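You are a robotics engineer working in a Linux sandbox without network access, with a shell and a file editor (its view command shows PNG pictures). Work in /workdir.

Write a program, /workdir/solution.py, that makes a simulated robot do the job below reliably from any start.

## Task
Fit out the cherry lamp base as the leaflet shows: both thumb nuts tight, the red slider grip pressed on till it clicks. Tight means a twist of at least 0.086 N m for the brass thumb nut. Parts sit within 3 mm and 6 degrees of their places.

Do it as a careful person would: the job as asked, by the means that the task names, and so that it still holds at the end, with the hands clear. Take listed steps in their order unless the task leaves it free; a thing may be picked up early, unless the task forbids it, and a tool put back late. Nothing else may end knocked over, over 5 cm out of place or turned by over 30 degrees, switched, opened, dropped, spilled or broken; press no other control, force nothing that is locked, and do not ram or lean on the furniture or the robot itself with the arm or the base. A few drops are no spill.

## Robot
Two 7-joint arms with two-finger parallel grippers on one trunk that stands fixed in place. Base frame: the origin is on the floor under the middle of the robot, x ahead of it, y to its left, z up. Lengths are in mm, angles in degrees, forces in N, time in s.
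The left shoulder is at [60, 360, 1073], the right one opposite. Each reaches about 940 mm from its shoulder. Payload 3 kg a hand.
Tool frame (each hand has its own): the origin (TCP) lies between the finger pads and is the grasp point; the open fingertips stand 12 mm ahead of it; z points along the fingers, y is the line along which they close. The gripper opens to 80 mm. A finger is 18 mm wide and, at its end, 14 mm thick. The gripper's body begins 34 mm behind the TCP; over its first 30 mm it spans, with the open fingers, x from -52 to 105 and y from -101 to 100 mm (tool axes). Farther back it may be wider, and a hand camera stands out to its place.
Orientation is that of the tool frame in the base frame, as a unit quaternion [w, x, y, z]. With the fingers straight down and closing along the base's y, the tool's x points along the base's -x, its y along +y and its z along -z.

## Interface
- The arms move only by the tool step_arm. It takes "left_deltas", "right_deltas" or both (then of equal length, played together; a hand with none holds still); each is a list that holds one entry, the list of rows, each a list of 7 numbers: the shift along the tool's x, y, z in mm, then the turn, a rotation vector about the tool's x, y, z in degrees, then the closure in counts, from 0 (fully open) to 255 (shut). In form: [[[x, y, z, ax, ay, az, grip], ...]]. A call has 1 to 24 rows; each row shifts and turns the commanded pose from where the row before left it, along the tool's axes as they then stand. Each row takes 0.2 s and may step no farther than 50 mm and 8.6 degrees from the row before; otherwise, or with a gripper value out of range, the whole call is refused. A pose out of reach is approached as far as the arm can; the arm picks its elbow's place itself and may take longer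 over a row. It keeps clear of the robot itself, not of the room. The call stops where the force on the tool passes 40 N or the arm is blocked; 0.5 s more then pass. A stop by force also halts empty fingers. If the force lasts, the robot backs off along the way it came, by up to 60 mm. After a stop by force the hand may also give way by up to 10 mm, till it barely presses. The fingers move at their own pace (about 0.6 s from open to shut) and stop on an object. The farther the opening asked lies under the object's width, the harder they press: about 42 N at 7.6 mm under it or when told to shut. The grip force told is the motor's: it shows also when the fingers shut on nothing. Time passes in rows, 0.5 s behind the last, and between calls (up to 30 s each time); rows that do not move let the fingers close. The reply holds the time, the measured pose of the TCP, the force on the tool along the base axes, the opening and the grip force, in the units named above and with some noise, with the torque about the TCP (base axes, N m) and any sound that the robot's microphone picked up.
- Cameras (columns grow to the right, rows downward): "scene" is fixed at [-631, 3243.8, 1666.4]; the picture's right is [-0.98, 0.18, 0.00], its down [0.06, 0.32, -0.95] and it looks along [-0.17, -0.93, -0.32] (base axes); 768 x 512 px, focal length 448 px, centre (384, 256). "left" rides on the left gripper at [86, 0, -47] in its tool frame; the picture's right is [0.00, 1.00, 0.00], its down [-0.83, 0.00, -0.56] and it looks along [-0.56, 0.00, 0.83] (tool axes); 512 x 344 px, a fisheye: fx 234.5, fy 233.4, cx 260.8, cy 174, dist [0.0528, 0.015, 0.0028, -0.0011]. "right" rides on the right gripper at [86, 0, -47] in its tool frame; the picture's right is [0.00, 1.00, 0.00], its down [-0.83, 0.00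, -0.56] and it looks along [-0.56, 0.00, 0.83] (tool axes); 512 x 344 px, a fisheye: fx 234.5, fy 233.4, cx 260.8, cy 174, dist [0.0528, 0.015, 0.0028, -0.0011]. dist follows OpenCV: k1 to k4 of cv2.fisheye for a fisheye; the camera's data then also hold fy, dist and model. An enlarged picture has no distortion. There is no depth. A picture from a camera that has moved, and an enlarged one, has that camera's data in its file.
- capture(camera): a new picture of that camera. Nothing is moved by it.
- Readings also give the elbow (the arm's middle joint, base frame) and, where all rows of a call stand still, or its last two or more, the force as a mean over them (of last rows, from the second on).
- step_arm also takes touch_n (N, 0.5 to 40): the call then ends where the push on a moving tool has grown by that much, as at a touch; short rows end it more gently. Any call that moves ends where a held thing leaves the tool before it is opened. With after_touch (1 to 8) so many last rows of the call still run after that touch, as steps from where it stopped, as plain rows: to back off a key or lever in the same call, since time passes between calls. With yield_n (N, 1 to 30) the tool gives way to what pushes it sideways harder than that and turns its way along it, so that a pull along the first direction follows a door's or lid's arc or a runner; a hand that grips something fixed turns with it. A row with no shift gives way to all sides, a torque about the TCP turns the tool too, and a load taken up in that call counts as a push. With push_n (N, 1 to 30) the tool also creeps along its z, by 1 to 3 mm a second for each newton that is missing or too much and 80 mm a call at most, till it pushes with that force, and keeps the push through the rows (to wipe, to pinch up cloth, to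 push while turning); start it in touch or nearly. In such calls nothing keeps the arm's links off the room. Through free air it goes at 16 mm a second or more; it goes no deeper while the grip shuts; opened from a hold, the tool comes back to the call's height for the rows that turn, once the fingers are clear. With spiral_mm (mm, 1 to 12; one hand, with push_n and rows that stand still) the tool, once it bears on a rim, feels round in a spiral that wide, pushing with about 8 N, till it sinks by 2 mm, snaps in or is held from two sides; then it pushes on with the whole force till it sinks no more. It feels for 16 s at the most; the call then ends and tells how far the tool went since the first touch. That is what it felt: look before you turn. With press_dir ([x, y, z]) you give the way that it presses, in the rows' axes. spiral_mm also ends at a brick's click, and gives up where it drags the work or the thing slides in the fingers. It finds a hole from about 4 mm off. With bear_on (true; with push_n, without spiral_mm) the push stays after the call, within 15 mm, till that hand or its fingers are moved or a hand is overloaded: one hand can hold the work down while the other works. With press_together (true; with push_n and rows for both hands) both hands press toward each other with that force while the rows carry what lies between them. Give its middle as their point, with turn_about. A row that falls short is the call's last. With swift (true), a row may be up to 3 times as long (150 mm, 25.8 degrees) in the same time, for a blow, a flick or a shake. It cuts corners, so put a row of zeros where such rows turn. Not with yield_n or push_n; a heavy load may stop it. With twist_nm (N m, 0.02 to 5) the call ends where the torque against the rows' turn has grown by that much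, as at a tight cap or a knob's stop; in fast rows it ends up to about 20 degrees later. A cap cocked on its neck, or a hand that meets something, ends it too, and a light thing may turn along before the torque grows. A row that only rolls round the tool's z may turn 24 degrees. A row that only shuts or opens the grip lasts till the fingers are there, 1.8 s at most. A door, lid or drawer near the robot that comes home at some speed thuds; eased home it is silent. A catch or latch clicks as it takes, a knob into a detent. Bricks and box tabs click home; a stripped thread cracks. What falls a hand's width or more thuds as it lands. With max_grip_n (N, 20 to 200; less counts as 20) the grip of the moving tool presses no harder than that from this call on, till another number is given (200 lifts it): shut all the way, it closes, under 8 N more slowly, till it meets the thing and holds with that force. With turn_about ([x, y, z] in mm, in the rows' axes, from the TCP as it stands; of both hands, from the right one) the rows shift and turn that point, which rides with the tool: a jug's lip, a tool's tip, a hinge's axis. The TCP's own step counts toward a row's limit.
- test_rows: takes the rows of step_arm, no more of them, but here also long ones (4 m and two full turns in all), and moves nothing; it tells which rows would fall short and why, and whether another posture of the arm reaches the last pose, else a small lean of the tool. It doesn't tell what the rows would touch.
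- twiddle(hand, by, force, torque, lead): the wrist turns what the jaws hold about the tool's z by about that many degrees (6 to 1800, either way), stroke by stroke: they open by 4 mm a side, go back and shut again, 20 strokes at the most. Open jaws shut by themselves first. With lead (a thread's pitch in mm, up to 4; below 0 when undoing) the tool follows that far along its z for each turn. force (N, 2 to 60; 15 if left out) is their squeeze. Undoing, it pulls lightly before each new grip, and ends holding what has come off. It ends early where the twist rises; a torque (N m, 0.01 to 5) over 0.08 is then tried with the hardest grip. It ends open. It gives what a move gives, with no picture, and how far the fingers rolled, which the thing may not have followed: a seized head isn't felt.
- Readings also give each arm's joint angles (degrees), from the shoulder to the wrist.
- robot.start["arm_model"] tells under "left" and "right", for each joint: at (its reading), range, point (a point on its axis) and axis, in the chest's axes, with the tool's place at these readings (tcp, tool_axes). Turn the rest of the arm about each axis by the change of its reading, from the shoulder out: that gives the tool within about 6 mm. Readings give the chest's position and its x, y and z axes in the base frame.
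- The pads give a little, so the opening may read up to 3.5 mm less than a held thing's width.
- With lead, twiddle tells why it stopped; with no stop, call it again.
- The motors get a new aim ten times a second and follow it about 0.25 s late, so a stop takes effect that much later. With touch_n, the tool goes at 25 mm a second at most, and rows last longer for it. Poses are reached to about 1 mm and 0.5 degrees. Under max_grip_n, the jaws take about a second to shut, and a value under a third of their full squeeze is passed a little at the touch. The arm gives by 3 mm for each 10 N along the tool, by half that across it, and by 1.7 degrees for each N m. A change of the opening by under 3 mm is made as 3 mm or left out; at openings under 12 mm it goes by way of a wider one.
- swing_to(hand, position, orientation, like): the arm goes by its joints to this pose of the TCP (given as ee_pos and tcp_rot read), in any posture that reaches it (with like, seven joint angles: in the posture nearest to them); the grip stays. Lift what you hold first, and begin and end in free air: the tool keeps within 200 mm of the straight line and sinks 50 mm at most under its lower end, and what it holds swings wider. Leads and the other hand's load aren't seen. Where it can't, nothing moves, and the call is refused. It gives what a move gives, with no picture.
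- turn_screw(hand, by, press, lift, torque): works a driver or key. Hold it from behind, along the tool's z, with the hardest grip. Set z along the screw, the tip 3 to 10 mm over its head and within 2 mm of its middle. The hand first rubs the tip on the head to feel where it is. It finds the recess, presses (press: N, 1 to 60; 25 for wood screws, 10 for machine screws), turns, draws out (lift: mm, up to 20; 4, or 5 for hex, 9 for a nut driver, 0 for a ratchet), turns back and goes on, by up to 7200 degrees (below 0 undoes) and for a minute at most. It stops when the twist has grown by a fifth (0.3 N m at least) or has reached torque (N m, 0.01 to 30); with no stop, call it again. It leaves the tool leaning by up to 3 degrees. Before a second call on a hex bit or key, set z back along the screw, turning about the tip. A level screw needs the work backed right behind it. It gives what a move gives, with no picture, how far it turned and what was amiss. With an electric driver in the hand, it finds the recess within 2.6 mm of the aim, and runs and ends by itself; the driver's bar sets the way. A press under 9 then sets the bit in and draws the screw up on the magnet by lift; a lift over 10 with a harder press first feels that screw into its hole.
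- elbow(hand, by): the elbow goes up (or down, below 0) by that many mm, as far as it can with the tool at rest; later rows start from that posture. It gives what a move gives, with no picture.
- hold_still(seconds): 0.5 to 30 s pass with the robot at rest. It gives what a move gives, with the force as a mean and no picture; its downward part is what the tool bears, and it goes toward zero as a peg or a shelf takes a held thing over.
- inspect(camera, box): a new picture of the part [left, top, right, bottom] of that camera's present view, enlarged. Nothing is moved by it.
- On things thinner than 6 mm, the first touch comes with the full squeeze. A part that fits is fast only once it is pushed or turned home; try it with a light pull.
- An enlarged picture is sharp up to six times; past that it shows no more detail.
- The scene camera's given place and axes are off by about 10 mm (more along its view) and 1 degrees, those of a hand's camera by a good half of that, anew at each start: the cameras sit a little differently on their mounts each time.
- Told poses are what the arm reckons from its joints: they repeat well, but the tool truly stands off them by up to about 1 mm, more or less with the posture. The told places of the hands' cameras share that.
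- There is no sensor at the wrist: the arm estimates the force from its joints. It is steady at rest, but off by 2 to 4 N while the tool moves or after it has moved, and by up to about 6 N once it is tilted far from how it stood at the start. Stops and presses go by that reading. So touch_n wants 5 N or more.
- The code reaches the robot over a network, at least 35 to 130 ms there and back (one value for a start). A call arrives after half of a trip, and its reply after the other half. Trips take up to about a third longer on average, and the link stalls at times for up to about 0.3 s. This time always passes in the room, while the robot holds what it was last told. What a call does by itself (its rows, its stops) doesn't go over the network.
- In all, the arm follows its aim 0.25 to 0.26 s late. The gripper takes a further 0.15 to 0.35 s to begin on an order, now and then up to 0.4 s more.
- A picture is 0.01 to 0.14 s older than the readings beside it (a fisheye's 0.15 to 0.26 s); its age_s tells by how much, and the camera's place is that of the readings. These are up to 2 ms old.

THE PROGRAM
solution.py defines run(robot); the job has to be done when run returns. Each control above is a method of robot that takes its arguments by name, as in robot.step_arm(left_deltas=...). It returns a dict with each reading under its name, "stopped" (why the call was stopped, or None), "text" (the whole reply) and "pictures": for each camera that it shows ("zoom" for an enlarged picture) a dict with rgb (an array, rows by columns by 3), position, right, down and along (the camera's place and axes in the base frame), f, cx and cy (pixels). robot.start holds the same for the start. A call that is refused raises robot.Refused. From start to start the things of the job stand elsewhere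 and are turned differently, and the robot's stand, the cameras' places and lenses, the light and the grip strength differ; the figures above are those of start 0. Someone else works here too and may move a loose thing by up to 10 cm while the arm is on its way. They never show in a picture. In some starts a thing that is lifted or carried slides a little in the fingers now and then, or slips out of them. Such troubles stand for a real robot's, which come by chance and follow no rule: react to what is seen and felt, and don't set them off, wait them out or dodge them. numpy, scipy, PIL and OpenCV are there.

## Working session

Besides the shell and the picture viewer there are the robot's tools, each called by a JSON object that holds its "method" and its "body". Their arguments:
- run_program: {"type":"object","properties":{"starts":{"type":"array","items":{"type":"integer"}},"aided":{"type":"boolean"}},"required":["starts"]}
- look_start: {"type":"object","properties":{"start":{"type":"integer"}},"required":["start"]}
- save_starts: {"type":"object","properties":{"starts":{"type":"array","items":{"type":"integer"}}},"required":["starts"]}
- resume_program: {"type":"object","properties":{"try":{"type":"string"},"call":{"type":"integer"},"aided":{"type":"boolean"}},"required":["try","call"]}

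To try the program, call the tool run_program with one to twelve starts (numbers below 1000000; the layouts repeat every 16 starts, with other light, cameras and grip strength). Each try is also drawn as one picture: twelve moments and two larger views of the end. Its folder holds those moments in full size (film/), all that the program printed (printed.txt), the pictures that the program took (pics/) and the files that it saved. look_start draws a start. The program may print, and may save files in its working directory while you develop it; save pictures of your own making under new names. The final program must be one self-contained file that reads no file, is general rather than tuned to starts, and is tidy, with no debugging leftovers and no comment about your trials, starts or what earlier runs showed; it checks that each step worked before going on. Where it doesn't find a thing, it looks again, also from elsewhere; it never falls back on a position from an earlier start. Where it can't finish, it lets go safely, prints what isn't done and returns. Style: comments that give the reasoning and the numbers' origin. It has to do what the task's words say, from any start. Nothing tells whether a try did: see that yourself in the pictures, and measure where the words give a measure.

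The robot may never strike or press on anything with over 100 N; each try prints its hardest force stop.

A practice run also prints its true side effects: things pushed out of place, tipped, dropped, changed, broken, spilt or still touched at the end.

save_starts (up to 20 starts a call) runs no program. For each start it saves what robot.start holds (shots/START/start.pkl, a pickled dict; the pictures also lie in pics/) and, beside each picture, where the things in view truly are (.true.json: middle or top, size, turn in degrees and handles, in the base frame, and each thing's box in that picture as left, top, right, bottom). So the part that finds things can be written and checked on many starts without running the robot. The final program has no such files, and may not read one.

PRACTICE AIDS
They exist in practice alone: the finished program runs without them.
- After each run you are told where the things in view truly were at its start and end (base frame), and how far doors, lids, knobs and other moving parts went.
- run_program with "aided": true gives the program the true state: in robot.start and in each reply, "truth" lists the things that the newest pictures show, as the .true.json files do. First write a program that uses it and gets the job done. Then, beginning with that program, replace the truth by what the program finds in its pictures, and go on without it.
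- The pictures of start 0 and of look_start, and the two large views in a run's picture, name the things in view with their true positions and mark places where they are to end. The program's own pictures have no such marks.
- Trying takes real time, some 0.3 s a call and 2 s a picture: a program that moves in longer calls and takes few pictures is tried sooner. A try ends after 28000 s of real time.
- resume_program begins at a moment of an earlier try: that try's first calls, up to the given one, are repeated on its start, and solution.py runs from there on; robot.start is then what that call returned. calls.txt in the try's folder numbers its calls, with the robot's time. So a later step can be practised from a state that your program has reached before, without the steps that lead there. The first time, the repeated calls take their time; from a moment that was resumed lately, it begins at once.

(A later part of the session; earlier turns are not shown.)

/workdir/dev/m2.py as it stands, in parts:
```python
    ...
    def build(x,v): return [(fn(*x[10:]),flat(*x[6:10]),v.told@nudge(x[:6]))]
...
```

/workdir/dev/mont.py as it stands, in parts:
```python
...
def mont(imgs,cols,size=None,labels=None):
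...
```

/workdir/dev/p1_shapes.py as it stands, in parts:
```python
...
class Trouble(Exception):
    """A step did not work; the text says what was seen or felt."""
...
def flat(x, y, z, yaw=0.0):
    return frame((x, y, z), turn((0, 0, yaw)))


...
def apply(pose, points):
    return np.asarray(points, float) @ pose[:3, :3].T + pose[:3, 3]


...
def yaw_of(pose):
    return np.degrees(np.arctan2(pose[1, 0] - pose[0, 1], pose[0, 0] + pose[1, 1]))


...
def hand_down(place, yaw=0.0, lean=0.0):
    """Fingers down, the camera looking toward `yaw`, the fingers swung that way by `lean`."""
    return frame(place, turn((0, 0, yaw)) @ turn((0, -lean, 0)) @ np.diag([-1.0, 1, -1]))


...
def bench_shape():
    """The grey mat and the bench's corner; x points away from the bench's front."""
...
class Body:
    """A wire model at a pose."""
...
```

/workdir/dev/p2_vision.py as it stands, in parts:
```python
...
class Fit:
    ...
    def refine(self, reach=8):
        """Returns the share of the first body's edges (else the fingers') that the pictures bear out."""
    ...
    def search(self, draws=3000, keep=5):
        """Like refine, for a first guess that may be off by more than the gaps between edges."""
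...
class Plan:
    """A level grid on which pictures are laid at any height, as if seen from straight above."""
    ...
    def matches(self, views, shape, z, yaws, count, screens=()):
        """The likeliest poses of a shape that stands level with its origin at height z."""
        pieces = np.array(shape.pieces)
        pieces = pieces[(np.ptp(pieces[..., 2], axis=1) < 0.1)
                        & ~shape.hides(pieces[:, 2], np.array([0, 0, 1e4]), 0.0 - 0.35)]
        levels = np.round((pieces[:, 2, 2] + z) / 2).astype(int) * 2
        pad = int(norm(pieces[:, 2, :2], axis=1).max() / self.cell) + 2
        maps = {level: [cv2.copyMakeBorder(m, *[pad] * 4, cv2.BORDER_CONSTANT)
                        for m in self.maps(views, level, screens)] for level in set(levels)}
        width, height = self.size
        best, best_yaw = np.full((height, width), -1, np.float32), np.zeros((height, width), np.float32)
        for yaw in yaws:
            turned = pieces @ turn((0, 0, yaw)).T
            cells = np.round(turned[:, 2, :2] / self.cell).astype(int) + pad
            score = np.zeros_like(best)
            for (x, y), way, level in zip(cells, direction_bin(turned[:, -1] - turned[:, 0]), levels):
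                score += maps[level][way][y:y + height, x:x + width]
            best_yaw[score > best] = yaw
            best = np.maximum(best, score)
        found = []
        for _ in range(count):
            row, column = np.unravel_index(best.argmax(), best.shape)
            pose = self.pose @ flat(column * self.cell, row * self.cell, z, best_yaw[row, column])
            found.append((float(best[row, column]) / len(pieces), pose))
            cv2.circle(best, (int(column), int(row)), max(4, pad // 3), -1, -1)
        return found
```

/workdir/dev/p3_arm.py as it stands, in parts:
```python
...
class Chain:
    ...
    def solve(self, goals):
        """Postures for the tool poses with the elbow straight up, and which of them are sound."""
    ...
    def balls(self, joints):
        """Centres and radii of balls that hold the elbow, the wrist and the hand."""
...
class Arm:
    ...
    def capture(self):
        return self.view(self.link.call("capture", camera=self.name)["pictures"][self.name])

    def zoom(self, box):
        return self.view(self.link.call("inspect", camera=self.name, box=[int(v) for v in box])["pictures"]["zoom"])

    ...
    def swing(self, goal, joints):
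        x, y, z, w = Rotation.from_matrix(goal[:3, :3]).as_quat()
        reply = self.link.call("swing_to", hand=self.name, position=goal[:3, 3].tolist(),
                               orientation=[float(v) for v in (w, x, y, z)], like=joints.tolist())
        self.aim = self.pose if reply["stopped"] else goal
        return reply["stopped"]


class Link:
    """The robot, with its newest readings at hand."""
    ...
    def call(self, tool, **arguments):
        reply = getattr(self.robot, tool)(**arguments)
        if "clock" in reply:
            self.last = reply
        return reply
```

```bash
cd /workdir; cat dev/mont.py; cat dev/lib0.py | head -80; cat dev/look6.py; ls runs; cat shots/0/pics/000_right.true.json | head -60; ls runs/008_start1 runs/008_start1/pics | head -80
```

```text
import cv2,numpy as np
def mont(imgs,cols,size=None,labels=None):
    out=[]
    for i,im in enumerate(imgs):
        im=np.ascontiguousarray(im)
        if im.ndim==2: im=cv2.cvtColor(im,cv2.COLOR_GRAY2BGR)
        if size: im=cv2.resize(im,size,interpolation=cv2.INTER_AREA if im.shape[1]>size[0] else cv2.INTER_CUBIC)
        if labels: cv2.putText(im,str(labels[i]),(4,14),0,0.45,(0,255,255),1)
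        out.append(im)
    while len(out)%cols: out.append(np.zeros_like(out[0]))
    return np.vstack([np.hstack(out[i:i+cols]) for i in range(0,len(out),cols)])
import numpy as np, cv2, pickle
from scipy.spatial.transform import Rotation as Rot

def quat_R(q): return Rot.from_quat([q[1],q[2],q[3],q[0]]).as_matrix()
def R_quat(R):
    x,y,z,w=Rot.from_matrix(R).as_quat(); return [float(w),float(x),float(y),float(z)]
def Rz(a): return Rot.from_euler('z',a,degrees=True).as_matrix()
def Ry(a): return Rot.from_euler('y',a,degrees=True).as_matrix()
def Rx(a): return Rot.from_euler('x',a,degrees=True).as_matrix()
DOWN=np.diag([-1.,1,-1])
CAM_P=np.array([86,0,-47.])
class Bot:
    def __init__(s,robot):
        s.r=robot; s.last=robot.start; s.grip={'left':0,'right':0}
    def pose(s,h): return np.array(s.last[h+'_ee_pos'],float),quat_R(s.last[h+'_tcp_rot'])
    def call(s,name,**k):
        o=getattr(s.r,name)(**k)
        if 'left_ee_pos' in o: s.last=o
        return o
    def move(s,h,p,R=None,step=45,astep=8,**k):
        p0,R0=s.pose(h)
        if R is None: R=R0
        p=np.array(p,float)
        rv=Rot.from_matrix(R0.T@R).as_rotvec(degrees=True)
        n=int(max(1,np.ceil(np.linalg.norm(p-p0)/step),np.ceil(np.linalg.norm(rv)/astep)))
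        rows=[];Rc=R0
        for i in range(n):
            rows.append([*map(float,Rc.T@(p-p0)/n),*map(float,rv/n),s.grip[h]])
            Rc=Rc@Rot.from_rotvec(rv/n,degrees=True).as_matrix()
        for i in range(0,n,24):
            o=s.call('step_arm',**{h+'_deltas':[rows[i:i+24]]},**k)
            if o['stopped']: break
        return o
CAM_R=np.array([[0,-0.8259,-0.5637],[1,0,0],[0,-0.5637,0.8259]]) # columns right, down, along in tool axes
def cam_pose(target,dist,az,el):
    """tool pose so that camera looks at target from dist; az= heading of the view, el= tilt from straight down"""
    R=Rz(az)@Ry(34.3-el)@DOWN
    along=R@CAM_R[:,2]
    c=np.array(target)-along*dist
    return c-R@CAM_P,R
def fish_proj(pic,P):
    d=np.atleast_2d(P)-pic['position']
    x,y,z=d@pic['right'],d@pic['down'],d@pic['along']
    r=np.hypot(x,y)+1e-9; th=np.arctan2(r,z); k=pic['dist']
    td=th*(1+k[0]*th**2+k[1]*th**4+k[2]*th**6+k[3]*th**8)
    return np.c_[pic['f']*td*x/r+pic['cx'],pic['fy']*td*y/r+pic['cy']]
def run(robot):
    b=Bot(robot)
    log=[]
    def rep(t,o=None):
        l=b.last; print(t,l['clock'],l['right_ee_pos'],l['right_joint angles'],l['right_elbow'],l['stopped'] or ''); log.append({k:v for k,v in l.items() if k!='pictures'})
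    b.move('left',[400,450,1080])
    b.move('right',[650,-200,1000]); rep('at')
    for i in range(2):
        b.call('step_arm',right_deltas=[[[0,0,0,0,0,-22.5,0]]*2]); rep('roll24')
    for i in range(2):
        b.call('step_arm',right_deltas=[[[0,0,0,0,0,7.5,0]]*6]); rep('roll8')
    R=b.pose('right')[1]
    b.move('right',[700,-150,950],Rz(90)@R); rep('mixed')
    o=b.call('elbow',hand='right',by=100); rep('elbow'); print(o['text'][:200])
    b.move('right',[600,-400,950]); rep('shift')
    b.move('right',[800,-100,950]); rep('shift')
    b.move('right',[550,0,950]); rep('shift')
    b.move('right',[650,-300,950]); rep('shift')
    b.move('right',[650,-300,950],Rx(20)@b.pose('right')[1]); rep('lean')
    o=b.call('swing_to',hand='right',position=[700,-200,950],orientation=R_quat(Rz(-60)@DOWN),like=[14,30,0,90,0,60,74]); rep('swing'); print(o['text'][:200])
    o=b.call('swing_to',hand='right',position=[700,-200,950],orientation=R_quat(Rz(90)@DOWN),like=[14,30,0,90,0,60,-76]); rep('swing')
    o=b.call('swing_to',hand='right',position=[700,-200,950],orientation=R_quat(Rz(90)@DOWN),like=[34,30,-35,90,20,60,-76]); rep('swing same pose')
    b.move('right',[700,-200,880]); rep('down')
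    b.move('right',[750,-200,950]); rep('up')
    o=b.call('swing_to',hand='right',position=[705,-200,950],orientation=R_quat(Rz(180)@DOWN),like=[14,30,0,90,0,60,-166]); rep('swing')
    o=b.call('swing_to',hand='right',position=[705,-203,950],orientation=R_quat(Rz(180)@DOWN),like=[14,30,0,90,0,60,-166]); rep('swing small')
    pickle.dump((robot.start['arm_model'],log),open('log.pkl','wb'))
002_start1
003_start0
004_start0
005_start1
006_start1
007_start1
008_start1
009_start2
{"time_s": 0.0, "things": [{"name": "cherry lamp base", "centre": [742.0, -187.0, 785.0], "size": [280.0, 160.0, 90.0], "yaw": -95.0, "tilt": 0, "foot_top_z": [740.0, 830.0], "box": [265, 216, 391, 291]}, {"name": "pocket liner", "centre": [785.0, 135.0, 753.0], "size": [67.0, 43.0, 27.0], "yaw": 161.0, "tilt": 0, "foot_top_z": [740.0, 767.0], "box": [414, 236, 444, 262]}, {"name": "dimmer module", "centre": [673.0, 109.0, 760.0], "size": [110.0, 33.0, 40.0], "yaw": 5.0, "tilt": 0, "foot_top_z": [740.0, 780.0], "box": [427, 208, 453, 241]}, {"name": "dimmer insert", "centre": [632.0, 46.0, 745.0], "size": [67.0, 35.0, 10.0], "yaw": 11.0, "tilt": 0, "foot_top_z": [740.0, 750.0], "box": [416, 196, 436, 222]}, {"name": "stepped switch plate", "centre": [790.0, -407.0, 756.0], "size": [128.0, 79.0, 8.0], "yaw": -2.0, "tilt": 0, "foot_top_z": [752.0, 760.0], "box": [218, 246, 252, 276]}, {"name": "pierced dome", "centre": [568.0, -483.0, 758.0], "size": [47.0, 47.0, 37.0], "yaw": -151.0, "tilt": 0, "foot_top_z": [740.0, 777.0], "box": [175, 179, 202, 207]}, {"name": "brass thumb nut", "centre": [695.0, 16.0, 745.0], "size": [16.0, 15.0, 11.0], "yaw": 157.0, "tilt": 0, "foot_top_z": [740.0, 751.0], "box": [402, 226, 410, 233]}, {"name": "brass thumb nut", "centre": [543.0, -110.0, 745.0], "size": [16.0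, 15.0, 11.0], "yaw": -111.0, "tilt": 0, "foot_top_z": [740.0, 751.0], "box": [377, 175, 386, 184]}, {"name": "slider grip", "centre": [609.0, -392.0, 746.0], "size": [12.0, 27.0, 13.0], "yaw": -12.0, "tilt": 0, "foot_top_z": [740.0, 753.0], "box": [230, 201, 244, 212]}]}runs/008_start1:
calls.txt
film
film.png
pics
printed.txt
shots.pkl
solution.py

runs/008_start1/pics:
000_left.json
000_left.png
000_right.json
000_right.png
000_scene.json
000_scene.png
006_right.json
006_right.png
007_zoom.json
007_zoom.png
011_right.json
011_right.png
012_zoom.json
012_zoom.png
015_right.json
015_right.png
016_zoom.json
016_zoom.png
020_right.json
020_right.png
021_zoom.json
021_zoom.png
024_right.json
024_right.png
025_zoom.json
025_zoom.png
029_right.json
029_right.png
030_zoom.json
030_zoom.png
033_right.json
033_right.png
034_zoom.json
034_zoom.png
038_right.json
038_right.png
039_zoom.json
039_zoom.png
042_right.json
042_right.png
043_zoom.json
043_zoom.png
048_right.json
048_right.png
049_zoom.json
049_zoom.png
052_right.json
052_right.png
053_zoom.json
053_zoom.png
057_right.json
057_right.png
058_zoom.json
058_zoom.png
061_right.json
061_right.png
062_zoom.json
062_zoom.png
067_right.json
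067_right.png
068_zoom.json
068_zoom.png
071_right.json
071_right.png
072_zoom.json
072_zoom.png
076_right.json
076_right.png
077_zoom.json
077_zoom.png
```

View /workdir/start0/pics/000_scene.png

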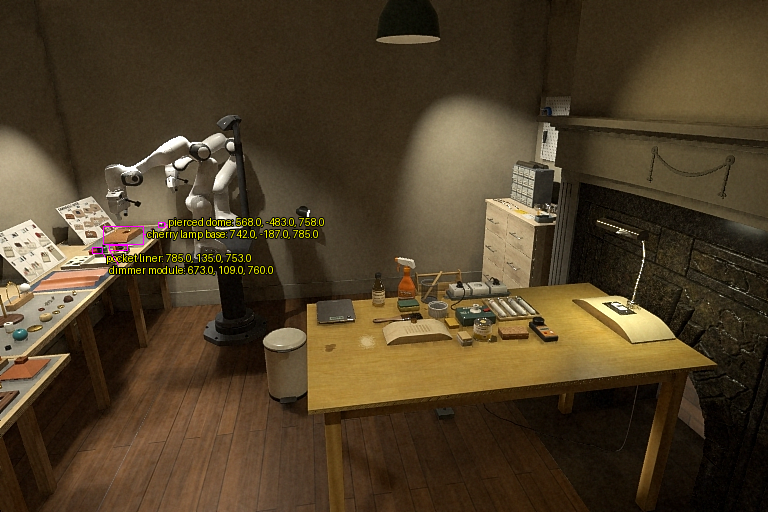

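View /workdir/start0/pics/000_right.png

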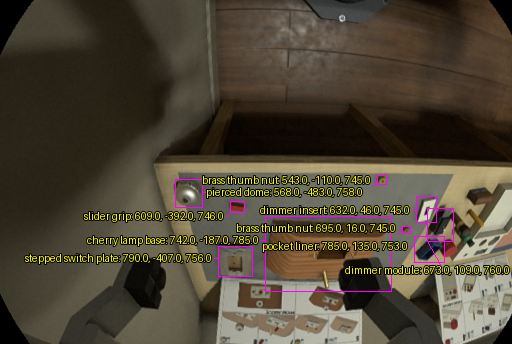

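```bash
cd /workdir/dev; cat > build.sh <<'E'
#!/bin/bash
# usage: build.sh [extra.py ...]   (extra files are appended: test code)
cd /workdir/dev
cat p1_shapes.py > ../solution.py
for f in p2_vision.py p3_arm.py p4_room.py p5_job.py "$@"; do [ -f $f ] && { echo >> ../solution.py; cat $f >> ../solution.py; }; done
python -c "import ast;ast.parse(open('/workdir/solution.py').read())" && wc -l ../solution.py
E
chmod +x build.sh
sed -i 's/np.array(\[0, 0, 1e4\]), 0.0 - 0.35)/np.array([0, 0, 1e4]))/' p2_vision.py
python - <<'E'
import pickle,numpy as np
for s in range(16):
    d=pickle.load(open(f'/workdir/shots/{s}/start.pkl','rb'))
    print(s,d['left_ee_pos'],d['left_elbow'],d['right_ee_pos'],d['right_elbow'],d['right_tcp_rot'])
print(d['arm_model']['right'])
print(d['arm_model']['left'])
E
```

```text
0 [427.0, 564.2, 1071.7] [21.8, 339.1, 1397.1] [387.1, -354.7, 1045.8] [-76.2, -362.9, 1370.0] [0.001, -0.001, 1.0, 0.0]
1 [482.9, 44.9, 1025.1] [124.1, 312.1, 1390.0] [487.7, -424.8, 1029.3] [46.9, -357.0, 1399.0] [0.0, 0.0, 1.0, 0.0]
2 [480.6, 67.1, 993.8] [125.0, 313.9, 1390.0] [380.3, -394.5, 1051.3] [-82.9, -346.9, 1366.0] [-0.001, -0.001, 1.0, 0.0]
3 [566.4, 127.7, 1059.0] [147.0, 322.0, 1385.0] [487.6, -270.8, 1011.3] [59.1, -352.1, 1399.3] [-0.001, -0.001, 1.0, 0.0]
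4 [479.0, 76.3, 1050.6] [99.9, 330.0, 1395.9] [521.3, -376.9, 1013.0] [84.1, -360.1, 1398.9] [0.0, 0.001, 1.0, 0.0]
5 [587.6, 100.4, 1071.6] [169.0, 310.0, 1377.2] [534.4, -382.5, 1073.8] [73.1, -360.9, 1399.1] [-0.002, 0.003, 1.0, 0.002]
6 [481.1, 64.0, 993.4] [127.0, 313.2, 1388.9] [492.4, -407.2, 1054.4] [39.0, -355.9, 1399.0] [0.0, 0.0, 1.0, 0.0]
7 [657.5, 127.2, 1054.4] [220.1, 299.9, 1351.0] [563.2, -316.2, 1066.8] [104.0, -354.0, 1397.0] [0.0, 0.0, 1.0, 0.0]
8 [547.0, 112.2, 1049.2] [139.0, 321.3, 1387.0] [502.5, -361.2, 1063.5] [44.0, -359.1, 1399.0] [0.0, 0.0, 1.0, 0.0]
9 [519.5, 125.6, 1007.1] [127.9, 325.1, 1390.1] [497.6, -284.5, 1009.3] [67.0, -353.0, 1399.1] [0.0, 0.0, 1.0, 0.0]
10 [408.7, 41.5, 1064.7] [64.0, 345.1, 1398.8] [423.2, -318.2, 1005.5] [-13.0, -357.1, 1391.1] [0.0, 0.0, 1.0, 0.001]
11 [481.7, 54.7, 1021.6] [119.9, 315.0, 1391.0] [444.3, -377.9, 1057.6] [-14.9, -354.2, 1391.1] [0.0, 0.0, 1.0, 0.0]
12 [414.3, 585.0, 1098.0] [17.2, 333.8, 1396.2] [531.3, -364.8, 1007.4] [95.9, -360.0, 1398.0] [0.0, -0.001, 1.0, 0.0]
13 [507.0, 399.0, 1074.2] [46.0, 359.9, 1399.0] [483.5, -38.3, 996.5] [136.9, -302.9, 1385.1] [0.0, 0.0, 1.0, 0.0]
14 [667.6, 107.2, 1100.1] [226.9, 294.9, 1345.9] [400.5, -427.8, 1066.0] [-56.9, -338.0, 1376.9] [0.0, 0.0, 1.0, 0.0]
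15 [407.4, 49.6, 1050.0] [64.0, 345.9, 1399.0] [480.4, -409.2, 1077.0] [19.0, -355.0, 1397.0] [0.0, 0.0, 1.0, 0.0]
{'at': [-6.8, -21.86, 0.09, 140.72, 0.04, 61.13, -6.74], 'range': [[-164.0, 164.0], [-99.0, 99.0], [-164.0, 164.0], [6.0, 174.0], [-164.0, 164.0], [-33.0, 179.0], [-209.0, 119.0]], 'point': [[60.0, -360.0, 0.0], [60.0, -360.0, 0.0], [-56.8, -346.1, 293.3], [19.2, -355.0, 324.0], [392.7, -399.1, 210.9], [392.7, -399.1, 210.9], [480.2, -409.4, 103.9]], 'axis': [[0.0, 0.0, 1.0], [0.1184, 0.993, 0.0], [-0.3697, 0.0441, 0.9281], [0.117, 0.9931, -0.0006], [0.8698, -0.1027, -0.4827], [0.1173, 0.9931, 0.0001], [0.0001, 0.0001, -1.0]], 'slides': [False, False, False, False, False, False, False], 'tcp': [480.2, -409.4, 3.9], 'tool_axes': [[-1.0, 0.0, -0.0001], [0.0, 1.0, 0.0001], [0.0001, 0.0001, -1.0]]}
{'at': [35.06, -12.61, 6.5, 135.91, 1.68, 56.59, 40.48], 'range': [[-164.0, 164.0], [-99.0, 99.0], [-164.0, 164.0], [6.0, 174.0], [-164.0, 164.0], [-33.0, 179.0], [-209.0, 119.0]], 'point': [[60.0, 360.0, 0.0], [60.0, 360.0, 0.0], [3.5, 399.6, 308.4], [63.6, 346.0, 326.3], [340.6, 106.6, 184.0], [340.6, 106.6, 184.0], [407.6, 49.5, 77.0]], 'axis': [[0.0, 0.0, -1.0], [0.5744, 0.8186, 0.0], [0.1787, -0.1254, -0.9759], [0.6611, 0.7499, 0.0247], [-0.6354, 0.542, 0.5499], [0.6491, 0.7607, 0.0002], [-0.0007, 0.0003, 1.0]], 'slides': [False, False, False, False, False, False, False], 'tcp': [407.6, 49.4, -23.0], 'tool_axes': [[-1.0, -0.0002, -0.0007], [-0.0002, 1.0, -0.0003], [0.0007, -0.0003, -1.0]]}
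```

```bash
cd /workdir; ls runs/009_start2/film runs/008_start1/film; grep -l -i "forearm\|link" runs/*/printed.txt; tail -5 runs/00[3-7]*/printed.txt | cut -c1-400
```

```text
runs/008_start1/film:
00_0s.png
01_11s.png
02_24s.png
03_37s.png
04_50s.png
05_61s.png
06_69s.png
07_79s.png
08_91s.png
09_103s.png
10_114s.png
11_126s.png

runs/009_start2/film:
00_0s.png
01_6s.png
02_6s.png
03_13s.png
04_19s.png
05_25s.png
06_25s.png
07_30s.png
08_36s.png
09_42s.png
10_42s.png
11_42s.png
runs/005_start1/printed.txt
runs/008_start1/printed.txttail: option used in invalid context -- 5
```

View /workdir/runs/008_start1/film.png

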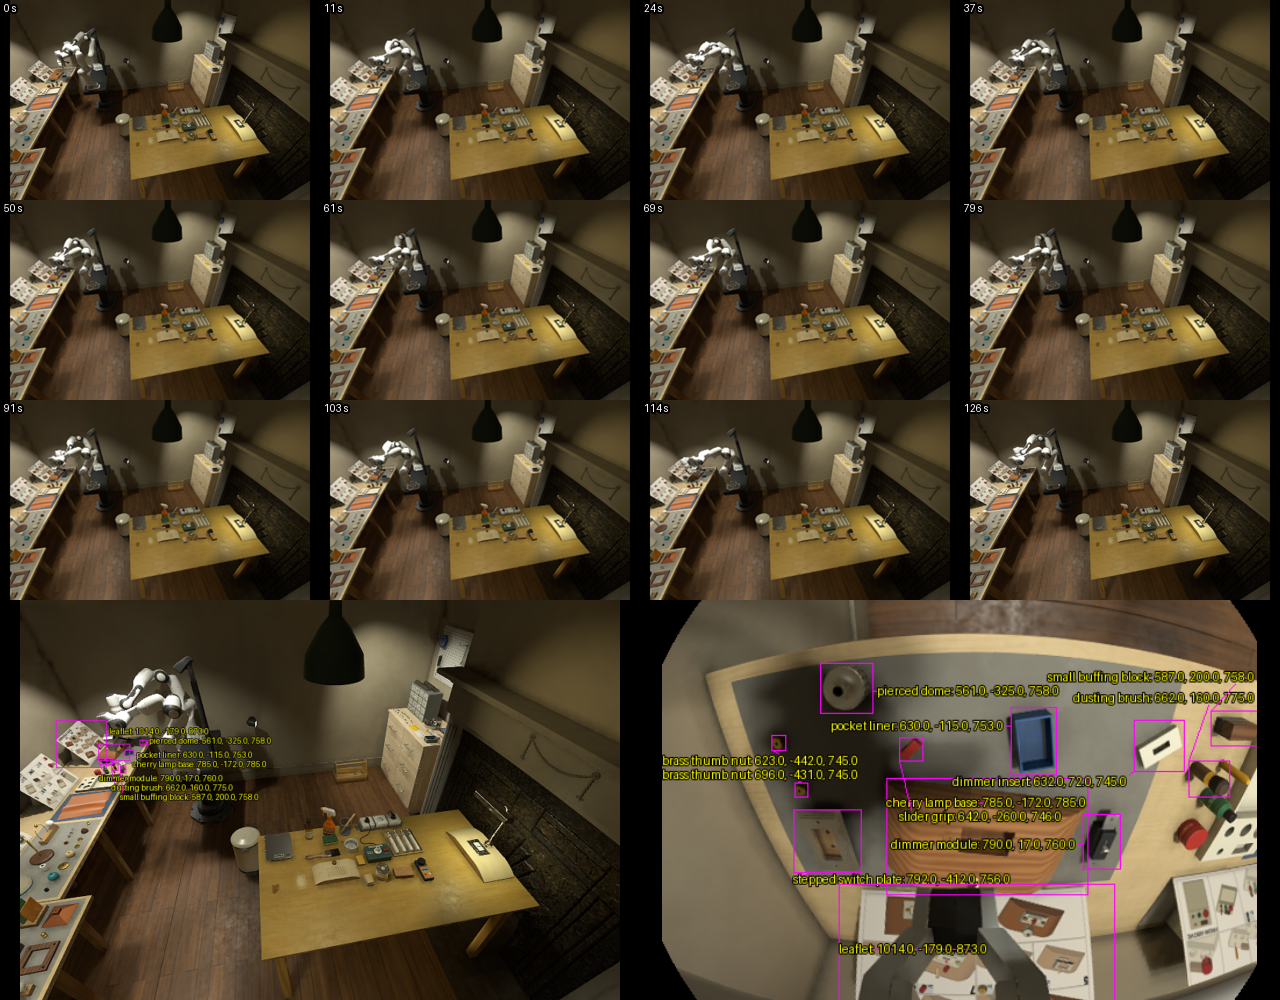

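```bash
cd /workdir/dev; cat > p4_room.py <<'E'

# ------------------------------------------------------------------------------ the room

class Room:
    """Where the arms may go: the bench with its wall, what stands on it, and the other arm."""

    def __init__(self, arms, bench):
        self.arms, self.bench = arms, bench

    def other(self, arm):
        return self.arms[self.arms[0] is arm]

    def wall_gap(self, points):
        return apply(inv(self.bench), points)[..., 1] - BENCH_END

    def arm_gap(self, arm, joints):
        """For each posture, the least room that the arm has from the wall and the other arm."""
        centres, radii = arm.chain.balls(joints)
        other = self.other(arm)
        others, other_radii = other.chain.balls(other.joints[None])
        apart = norm(centres[:, :, None] - others[0], axis=-1) - radii[:, None] - other_radii
        return np.minimum((self.wall_gap(centres) - radii).min(1), apart.min((1, 2)) - 30)

    def swing_gap(self, arm, start, end):
        joints = np.linspace(start, end, 24)
        return self.arm_gap(arm, joints).min()

    def travel(self, arm, goal):
        joints, sound = arm.chain.solve([goal])
        if not sound[0]:
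            raise Trouble(f"the {arm.name} arm does not reach {goal[:3, 3].round()}")
        print('travel', arm.name, goal[:3,3].round(), joints[0].round(), self.swing_gap(arm, arm.joints, joints[0]).round())
        stopped = arm.swing(goal, joints[0])
        if stopped:
            raise Trouble(f"the {arm.name} arm was stopped on its way: {stopped}")

    def park(self, arm):
        """Draws an arm back before its own shoulder, as far outward as the wall allows."""
        side = np.sign(arm.chain.shoulder[1])
        goals = [hand_down(arm.chain.shoulder * (1, 1, 0) + (330, side * out, 1080)) for out in (150, 75, 0, -75, -150)]
        joints, sound = arm.chain.solve(goals)
        centres, radii = arm.chain.balls(joints)
        gap = np.where(sound, (self.wall_gap(centres) - radii).min(1), -1e3)
        self.travel(arm, goals[np.minimum(gap, 40).argmax()])
E
cat > x_scan.py <<'E'
import pickle
def run(robot):
    link=Link(robot); arms=[Arm(link,n) for n in('left','right')]
    for a in arms:
        f=Fit([],[],camera=[4,4,4,.6,.6,.6],finger_views=[a.first_view]); f.search()
    views=[a.first_view for a in arms]
    m=Plan(flat(0,0,BENCH_Z),(250,1250),(-850,850),4.).matches(views,bench_shape(),0,np.arange(-70,71,1.),3)
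    b=Body(bench_shape(),m[0][1]); Fit(views,[(b,[6,6,.1,.01,.01,1])]).refine(8)
    room=Room(arms,b.pose); yaw=yaw_of(b.pose)
    out=[]
    stations=[hand_down(apply(b.pose,(-85,y,280)),yaw) for y in range(-170,471,80)]
    todo=list(range(len(stations)))
    mine={a:[] for a in arms}
    for i,g in enumerate(stations):
        d=[norm((g[:3,3]-a.chain.shoulder)[:2]) for a in arms]
        mine[arms[int(np.argmin(d))]].append(g)
    for a in (arms[1],arms[0]):
        if not mine[a]: continue
        room.park(room.other(a))
        for g in mine[a]:
            try: room.travel(a,g)
            except Trouble as e: print(e); continue
            fish=a.capture(); z=a.zoom((131,0,381,250))
            out.append((a.name,fish.data,z.data,{k:v for k,v in link.last.items() if k!='pictures'}))
    pickle.dump((robot.start,out),open('scan.pkl','wb'))
E
./build.sh x_scan.py; python - <<'E'
import pickle,time
exec(open('/workdir/solution.py').read())
np.set_printoptions(suppress=True,linewidth=170,precision=1)
class R: pass
r=R(); r.start=pickle.load(open(f'../shots/0/start.pkl','rb')); link=Link(r)
arms=[Arm(link,n) for n in('left','right')]
for a in arms:
    goals=[hand_down((637,y,1020),0) for y in range(-400,300,100)]+[hand_down((700,-200,800),yaw,l) for yaw in(0,90,180,-90) for l in (0,20)]
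    t=time.time(); j,s=a.chain.solve(goals); print(time.time()-t); print(np.c_[j,s])
E
```

```text
852 ../solution.py
0.015341997146606445
[[  52.8   97.     0.    92.    -0.   226.1   52.8    0. ]
 [  48.9   96.     0.    32.    -0.   148.7   48.8    0. ]
 [  44.1   52.9    0.    47.6   -0.    83.8   44.1    0. ]
 [  38.6   38.     0.    70.5   -0.    71.4   38.5    1. ]
 [  32.    25.7    0.    90.5   -0.    63.8   31.9    1. ]
 [  24.3   17.2    0.   103.3   -0.    59.5   24.2    1. ]
 [  15.5   11.5    0.   111.4   -0.    57.1   15.5    1. ]
 [  41.2   85.1    0.    32.    -0.    82.    41.2    0. ]
 [  43.6   83.1    0.    32.   -16.4   56.4   51.     0. ]
 [  41.2   85.1    0.    32.    -0.    82.   131.2    0. ]
 [  47.6  118.2    0.    32.   -30.3  155.7  110.3    0. ]
 [  41.2   85.1    0.    32.    -0.    82.  -138.8    0. ]
 [  32.9  129.7    0.    32.    46.   170.2  -99.1    0. ]
 [  41.2   85.1    0.    32.    -0.    82.   -48.8    0. ]
 [  38.8   69.3    0.    52.    19.6   49.4  -62.4    0. ]]
0.015131950378417969
[[  -4.     8.1    0.   116.     0.    55.9   -4.     1. ]
 [   5.9    8.4    0.   115.7    0.    56.     5.9    1. ]
 [  15.5   11.5    0.   111.5   -0.    57.1   15.5    1. ]
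 [  24.2   17.2    0.   103.3   -0.    59.5   24.3    1. ]
 [  31.9   25.6    0.    90.5   -0.    63.8   32.     1. ]
 [  38.5   38.     0.    70.6   -0.    71.4   38.6    1. ]
 [  44.1   52.9    0.    47.6   -0.    83.8   44.2    0. ]
 [  14.    40.9    0.   100.9   -0.    38.2   14.     1. ]
 [  12.    38.3    0.   113.6  -25.7    9.5   36.8    1. ]
 [  14.    40.9    0.   100.9   -0.    38.2  -76.     1. ]
 [  11.3   40.7    0.   102.2   33.1   37.8 -105.3    1. ]
 [  14.    40.9    0.   100.9   -0.    38.2 -166.     1. ]
 [  12.9   51.2    0.    78.6    4.7   69.8 -169.5    1. ]
 [  14.    40.9    0.   100.9   -0.    38.2  104.     1. ]
 [  17.9   44.1    0.    94.   -24.8   51.   125.1    0. ]]
```

{"method": "run_program", "body": {"starts": [0,13]}}

```text
start 0: the program ran to its end; ended at 20 s after 29 calls; force stops 0; side effects: none; picture: runs/010_start0/film.png
truly, at the start (base frame, mm): cherry lamp base middle [742.0, -187.0, 785.0], turned -95.0 degrees; pocket liner middle [785.0, 135.0, 753.0], turned 161.0 degrees; dimmer module middle [673.0, 109.0, 760.0], turned 5.0 degrees; dimmer insert middle [632.0, 46.0, 745.0], turned 11.0 degrees; stepped switch plate middle [790.0, -407.0, 756.0], turned -2.0 degrees; pierced dome middle [568.0, -483.0, 758.0], turned -151.0 degrees; brass thumb nut middle [695.0, 16.0, 745.0], turned 157.0 degrees; brass thumb nut middle [543.0, -110.0, 745.0], turned -111.0 degrees; slider grip middle [609.0, -392.0, 746.0], turned -12.0 degrees
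truly, at the end (base frame, mm): cherry lamp base middle [742.0, -187.0, 785.0], turned -95.0 degrees; pocket liner middle [785.0, 135.0, 753.0], turned 161.0 degrees; dimmer module middle [673.0, 109.0, 760.0], turned 5.0 degrees; dimmer insert middle [632.0, 46.0, 745.0], turned 11.0 degrees; stepped switch plate middle [790.0, -407.0, 756.0], turned -2.0 degrees; pierced dome middle [568.0, -483.0, 758.0], turned -151.0 degrees; brass thumb nut middle [695.0, 16.0, 745.0], turned 157.0 degrees; brass thumb nut middle [543.0, -110.0, 745.0], turned -111.0 degrees; slider grip middle [609.0, -392.0, 746.0], turned -12.0 degrees; filler wax stick middle [652.0, 220.0, 771.0], turned -90.0 degrees; dusting brush middle [662.0, 160.0, 775.0], turned -90.0 degrees; sealed polish flask middle [712.0, 215.0, 776.0], turned -90.0 degrees; small buffing block middle [587.0, 200.0, 758.0], turned -84.0 degrees; sealed wax pot middle [787.0, 210.0, 757.0], turned -90.0 degrees; care caddy middle [711.0, 375.0, 755.0], turned -90.0 degrees
travel left [ 390.  510. 1080.] [-24. -34.   0. 150.   0.  64. -24.] 400.0
travel right [ 621. -382. 1020.] [ -2.   5.   0. 120.   0.  55.  -2.] 41.0
travel right [ 622. -302. 1020.] [  6.   6.   0. 119.   0.  55.   6.] 41.0
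travel right [ 622. -222. 1020.] [ 14.   8.   0. 116.   0.  56.  14.] 69.0
travel right [ 622. -142. 1020.] [ 21.  12.   0. 110.  -0.  57.  21.] 86.0
travel right [ 623.  -62. 1020.] [ 28.  18.   0. 102.  -0.  60.  28.] 114.0
travel right [ 390. -360. 1080.] [ -0. -41.   0. 154.   0.  66.  -0.] 50.0
travel left [ 623.   18. 1020.] [31. 22.  0. 96. -0. 62. 31.] 203.0
travel left [ 624.   98. 1020.] [ 25.  15.   0. 106.  -0.  59.  25.] 204.0
travel left [ 624.  178. 1020.] [ 18.  10.   0. 113.  -0.  57.  18.] 264.0
travel left [ 624.  258. 1020.] [ 10.   7.   0. 117.  -0.  56.  10.] 328.0

start 13: the program ran to its end; ended at 17 s after 28 calls; force stops 0; side effects: none; picture: runs/010_start13/film.png
truly, at the start (base frame, mm): cherry lamp base middle [757.0, 320.0, 785.0], turned -43.0 degrees; pocket liner middle [506.0, 294.0, 753.0], turned -18.0 degrees; dimmer module middle [554.0, 472.0, 760.0], turned -85.0 degrees; dimmer insert middle [427.0, 398.0, 745.0], turned -119.0 degrees; stepped switch plate middle [922.0, 198.0, 756.0], turned 45.0 degrees; pierced dome middle [838.0, 48.0, 758.0], turned -150.0 degrees; brass thumb nut middle [733.0, 163.0, 745.0], turned -168.0 degrees; brass thumb nut middle [768.0, 114.0, 745.0], turned 43.0 degrees; slider grip middle [661.0, 119.0, 746.0], turned -11.0 degrees; dusting brush middle [426.0, 511.0, 775.0], turned -45.0 degrees; filler wax stick middle [376.0, 546.0, 771.0], turned -45.0 degrees; sealed polish flask middle [422.0, 585.0, 776.0], turned -45.0 degrees; small buffing block middle [344.0, 486.0, 758.0], turned -39.0 degrees; sealed wax pot middle [479.0, 634.0, 757.0], turned -45.0 degrees; leaflet middle [833.0, 543.0, 873.0], turned -44.0 degrees
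truly, at the end (base frame, mm): cherry lamp base middle [757.0, 320.0, 785.0], turned -43.0 degrees; pocket liner middle [506.0, 294.0, 753.0], turned -18.0 degrees; dimmer module middle [554.0, 472.0, 760.0], turned -85.0 degrees; dimmer insert middle [427.0, 398.0, 745.0], turned -119.0 degrees; stepped switch plate middle [922.0, 198.0, 756.0], turned 45.0 degrees; pierced dome middle [838.0, 48.0, 758.0], turned -150.0 degrees; brass thumb nut middle [733.0, 163.0, 745.0], turned -168.0 degrees; brass thumb nut middle [768.0, 114.0, 745.0], turned 43.0 degrees; slider grip middle [661.0, 119.0, 746.0], turned -11.0 degrees; filler wax stick middle [376.0, 546.0, 771.0], turned -45.0 degrees; sealed polish flask middle [422.0, 585.0, 776.0], turned -45.0 degrees; dusting brush middle [426.0, 511.0, 775.0], turned -45.0 degrees; small buffing block middle [344.0, 486.0, 758.0], turned -39.0 degrees; sealed wax pot middle [479.0, 634.0, 757.0], turned -45.0 degrees; care caddy middle [308.0, 697.0, 755.0], turned -45.0 degrees
travel right [ 390. -285. 1080.] [ 13. -39.   0. 153.  -0.  65.  13.] 82.0
travel left [ 788.  114. 1020.] [19. 47.  0. 55.  0. 78. 64.] 62.0
travel left [ 731.  171. 1020.] [16. 29.  0. 85.  0. 66. 61.] 62.0
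travel left [ 674.  227. 1020.] [ 12.  16.   0. 104.  -0.  59.  57.] 142.0
travel left [ 618.  284. 1020.] [  8.   6.   0. 119.  -0.  55.  53.] 223.0
travel left [ 561.  340. 1020.] [  2.  -4.   0. 132.  -0.  53.  47.] 302.0
travel left [ 504.  397. 1020.] [ -5. -14.   0. 142.  -0.  52.  40.] 377.0
travel left [ 448.  453. 1020.] [-14. -22.   0. 150.  -0.  52.  32.] 416.0
travel left [ 391.  510. 1020.] [-24. -29.   0. 156.  -0.  53.  21.] 428.0
travel left [ 335.  566. 1020.] [-37. -33.   0. 159.  -0.  55.   8.] 406.0
```

```bash
cd /workdir/dev; python - <<'E'
import pickle,cv2
from mont import *
st,out=pickle.load(open('../runs/010_start0/scan.pkl','rb'))
ims=[z['rgb'][::-1,::-1,::-1] for n,f,z,r in out]
cv2.imwrite('v.png',mont(ims,3,(450,450)))
print([ (z['f'],z['cx'],z['cy']) for n,f,z,r in out][:2], out[0][2].keys())
E
```

```text
[(368.9, 267.6, 368.3), (368.9, 267.6, 368.3)] dict_keys(['position', 'right', 'down', 'along', 'f', 'cx', 'cy', 'age_s', 'rgb'])
```

View /workdir/dev/v.png

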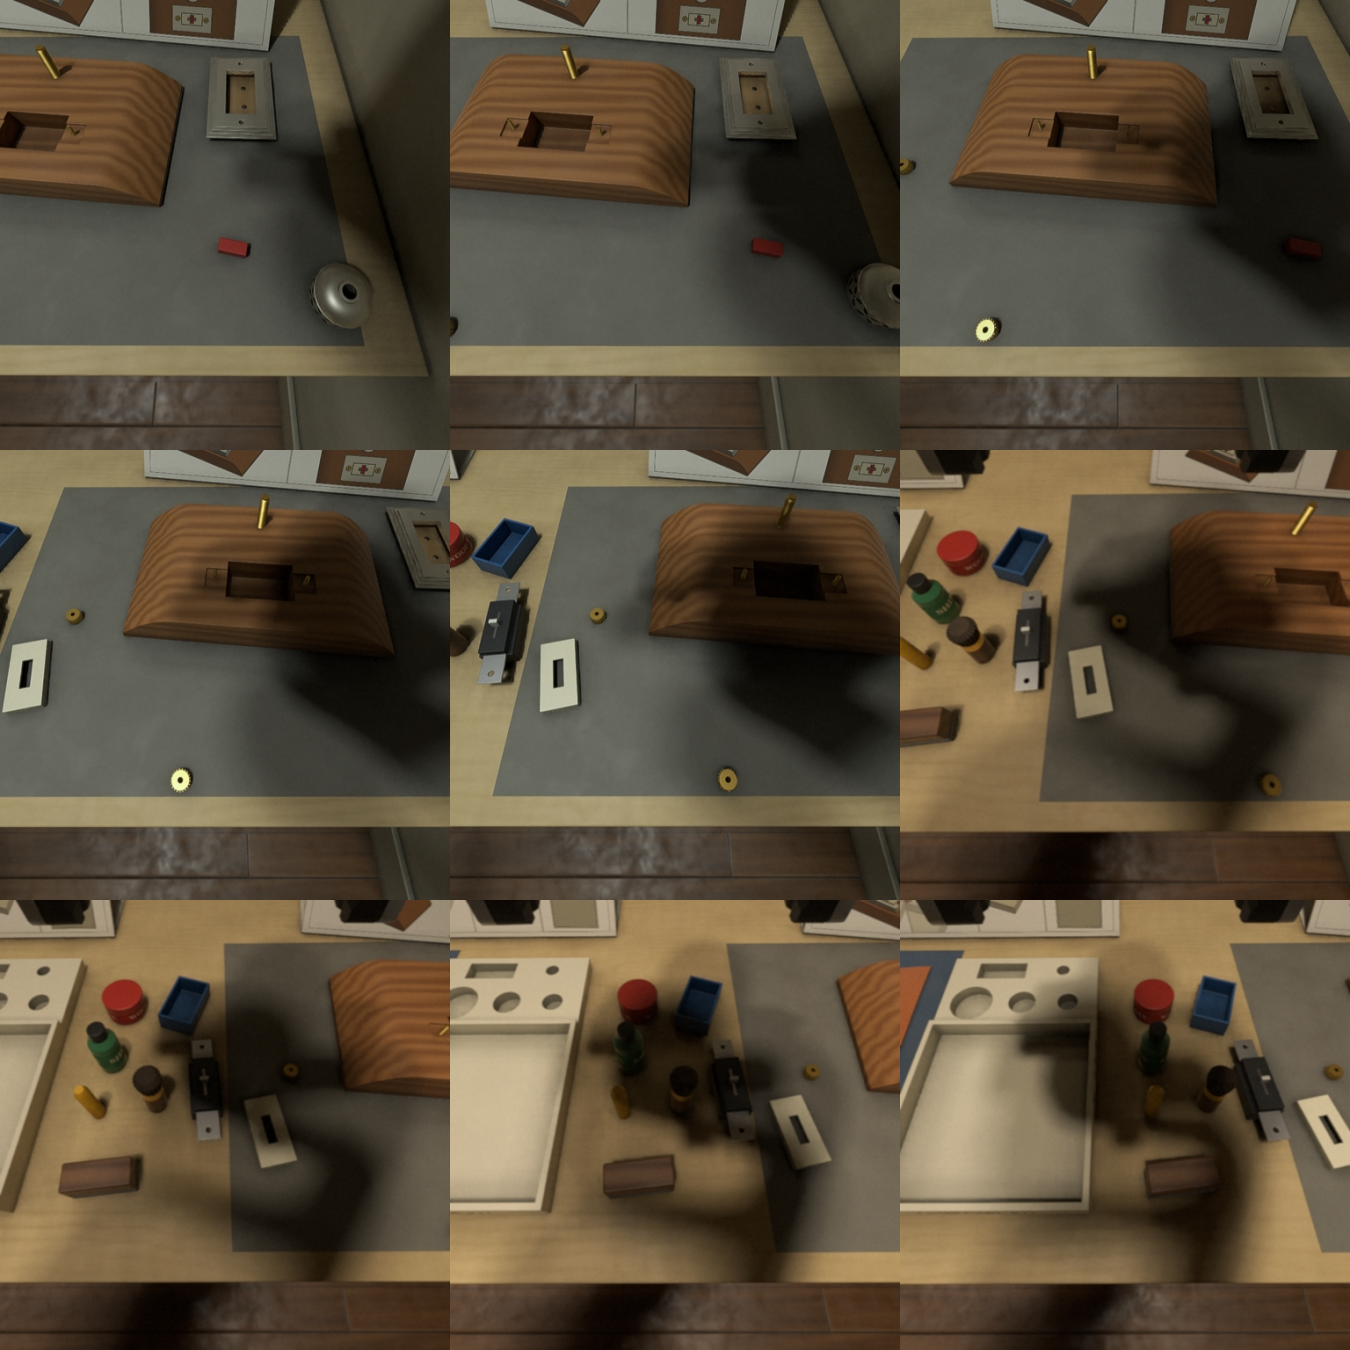

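```bash
cd /workdir/dev; cat > x_scan.py <<'E'
import pickle
def run(robot):
    link=Link(robot); arms=[Arm(link,n) for n in('left','right')]
    for a in arms:
        f=Fit([],[],camera=[4,4,4,.6,.6,.6],finger_views=[a.first_view]); f.search()
    views=[a.first_view for a in arms]
    m=Plan(flat(0,0,BENCH_Z),(250,1250),(-850,850),4.).matches(views,bench_shape(),0,np.arange(-70,71,1.),3)
    b=Body(bench_shape(),m[0][1]); Fit(views,[(b,[6,6,.1,.01,.01,1])]).refine(8)
    room=Room(arms,b.pose); yaw=yaw_of(b.pose)
    out=[]; truth={}
    mine={a:[] for a in arms}
    for y in range(-170,471,80):
        gs=[hand_down(apply(b.pose,(x,y,280)),yaw) for x in (-50,-75,-100,-125)]
        a=arms[int(np.argmin([norm((gs[0][:3,3]-a.chain.shoulder)[:2]) for a in arms]))]
        mine[a].append(gs[a.chain.solve(gs)[1].argmax()])
    for a in (arms[1],arms[0]):
        if not mine[a]: continue
        room.park(room.other(a))
        for g in mine[a]:
            try: room.travel(a,g)
            except Trouble as e: print(e); continue
            rep=link.call('capture',camera=a.name); z=a.zoom((131,0,381,250))
            for t in rep['truth'] if isinstance(rep['truth'],list) else rep['truth']['things']:
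                truth[(t['name'],round(t['centre'][0]),round(t['centre'][1]))]=t
            out.append((a.name,rep['pictures'][a.name],z.data,{k:v for k,v in link.last.items() if k!='pictures'}))
    pickle.dump((robot.start,out,list(truth.values())),open('scan.pkl','wb'))
E
sed -i "/print('travel'/d" p4_room.py; ./build.sh x_scan.py
```

```text
852 ../solution.py
```

{"method": "run_program", "body": {"starts": [0], "aided": true}}

```text
start 0: the program ran to its end; ended at 19 s after 29 calls; force stops 0; side effects: none; picture: runs/011_start0/film.png
truly, at the start (base frame, mm): cherry lamp base middle [742.0, -187.0, 785.0], turned -95.0 degrees; pocket liner middle [785.0, 135.0, 753.0], turned 161.0 degrees; dimmer module middle [673.0, 109.0, 760.0], turned 5.0 degrees; dimmer insert middle [632.0, 46.0, 745.0], turned 11.0 degrees; stepped switch plate middle [790.0, -407.0, 756.0], turned -2.0 degrees; pierced dome middle [568.0, -483.0, 758.0], turned -151.0 degrees; brass thumb nut middle [695.0, 16.0, 745.0], turned 157.0 degrees; brass thumb nut middle [543.0, -110.0, 745.0], turned -111.0 degrees; slider grip middle [609.0, -392.0, 746.0], turned -12.0 degrees
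truly, at the end (base frame, mm): cherry lamp base middle [742.0, -187.0, 785.0], turned -95.0 degrees; pocket liner middle [785.0, 135.0, 753.0], turned 161.0 degrees; dimmer module middle [673.0, 109.0, 760.0], turned 5.0 degrees; dimmer insert middle [632.0, 46.0, 745.0], turned 11.0 degrees; stepped switch plate middle [790.0, -407.0, 756.0], turned -2.0 degrees; pierced dome middle [568.0, -483.0, 758.0], turned -151.0 degrees; brass thumb nut middle [695.0, 16.0, 745.0], turned 157.0 degrees; brass thumb nut middle [543.0, -110.0, 745.0], turned -111.0 degrees; slider grip middle [609.0, -392.0, 746.0], turned -12.0 degrees; filler wax stick middle [652.0, 220.0, 771.0], turned -90.0 degrees; sealed polish flask middle [712.0, 215.0, 776.0], turned -90.0 degrees; dusting brush middle [662.0, 160.0, 775.0], turned -90.0 degrees; small buffing block middle [587.0, 200.0, 758.0], turned -84.0 degrees; sealed wax pot middle [787.0, 210.0, 757.0], turned -90.0 degrees; care caddy middle [711.0, 375.0, 755.0], turned -90.0 degrees
```

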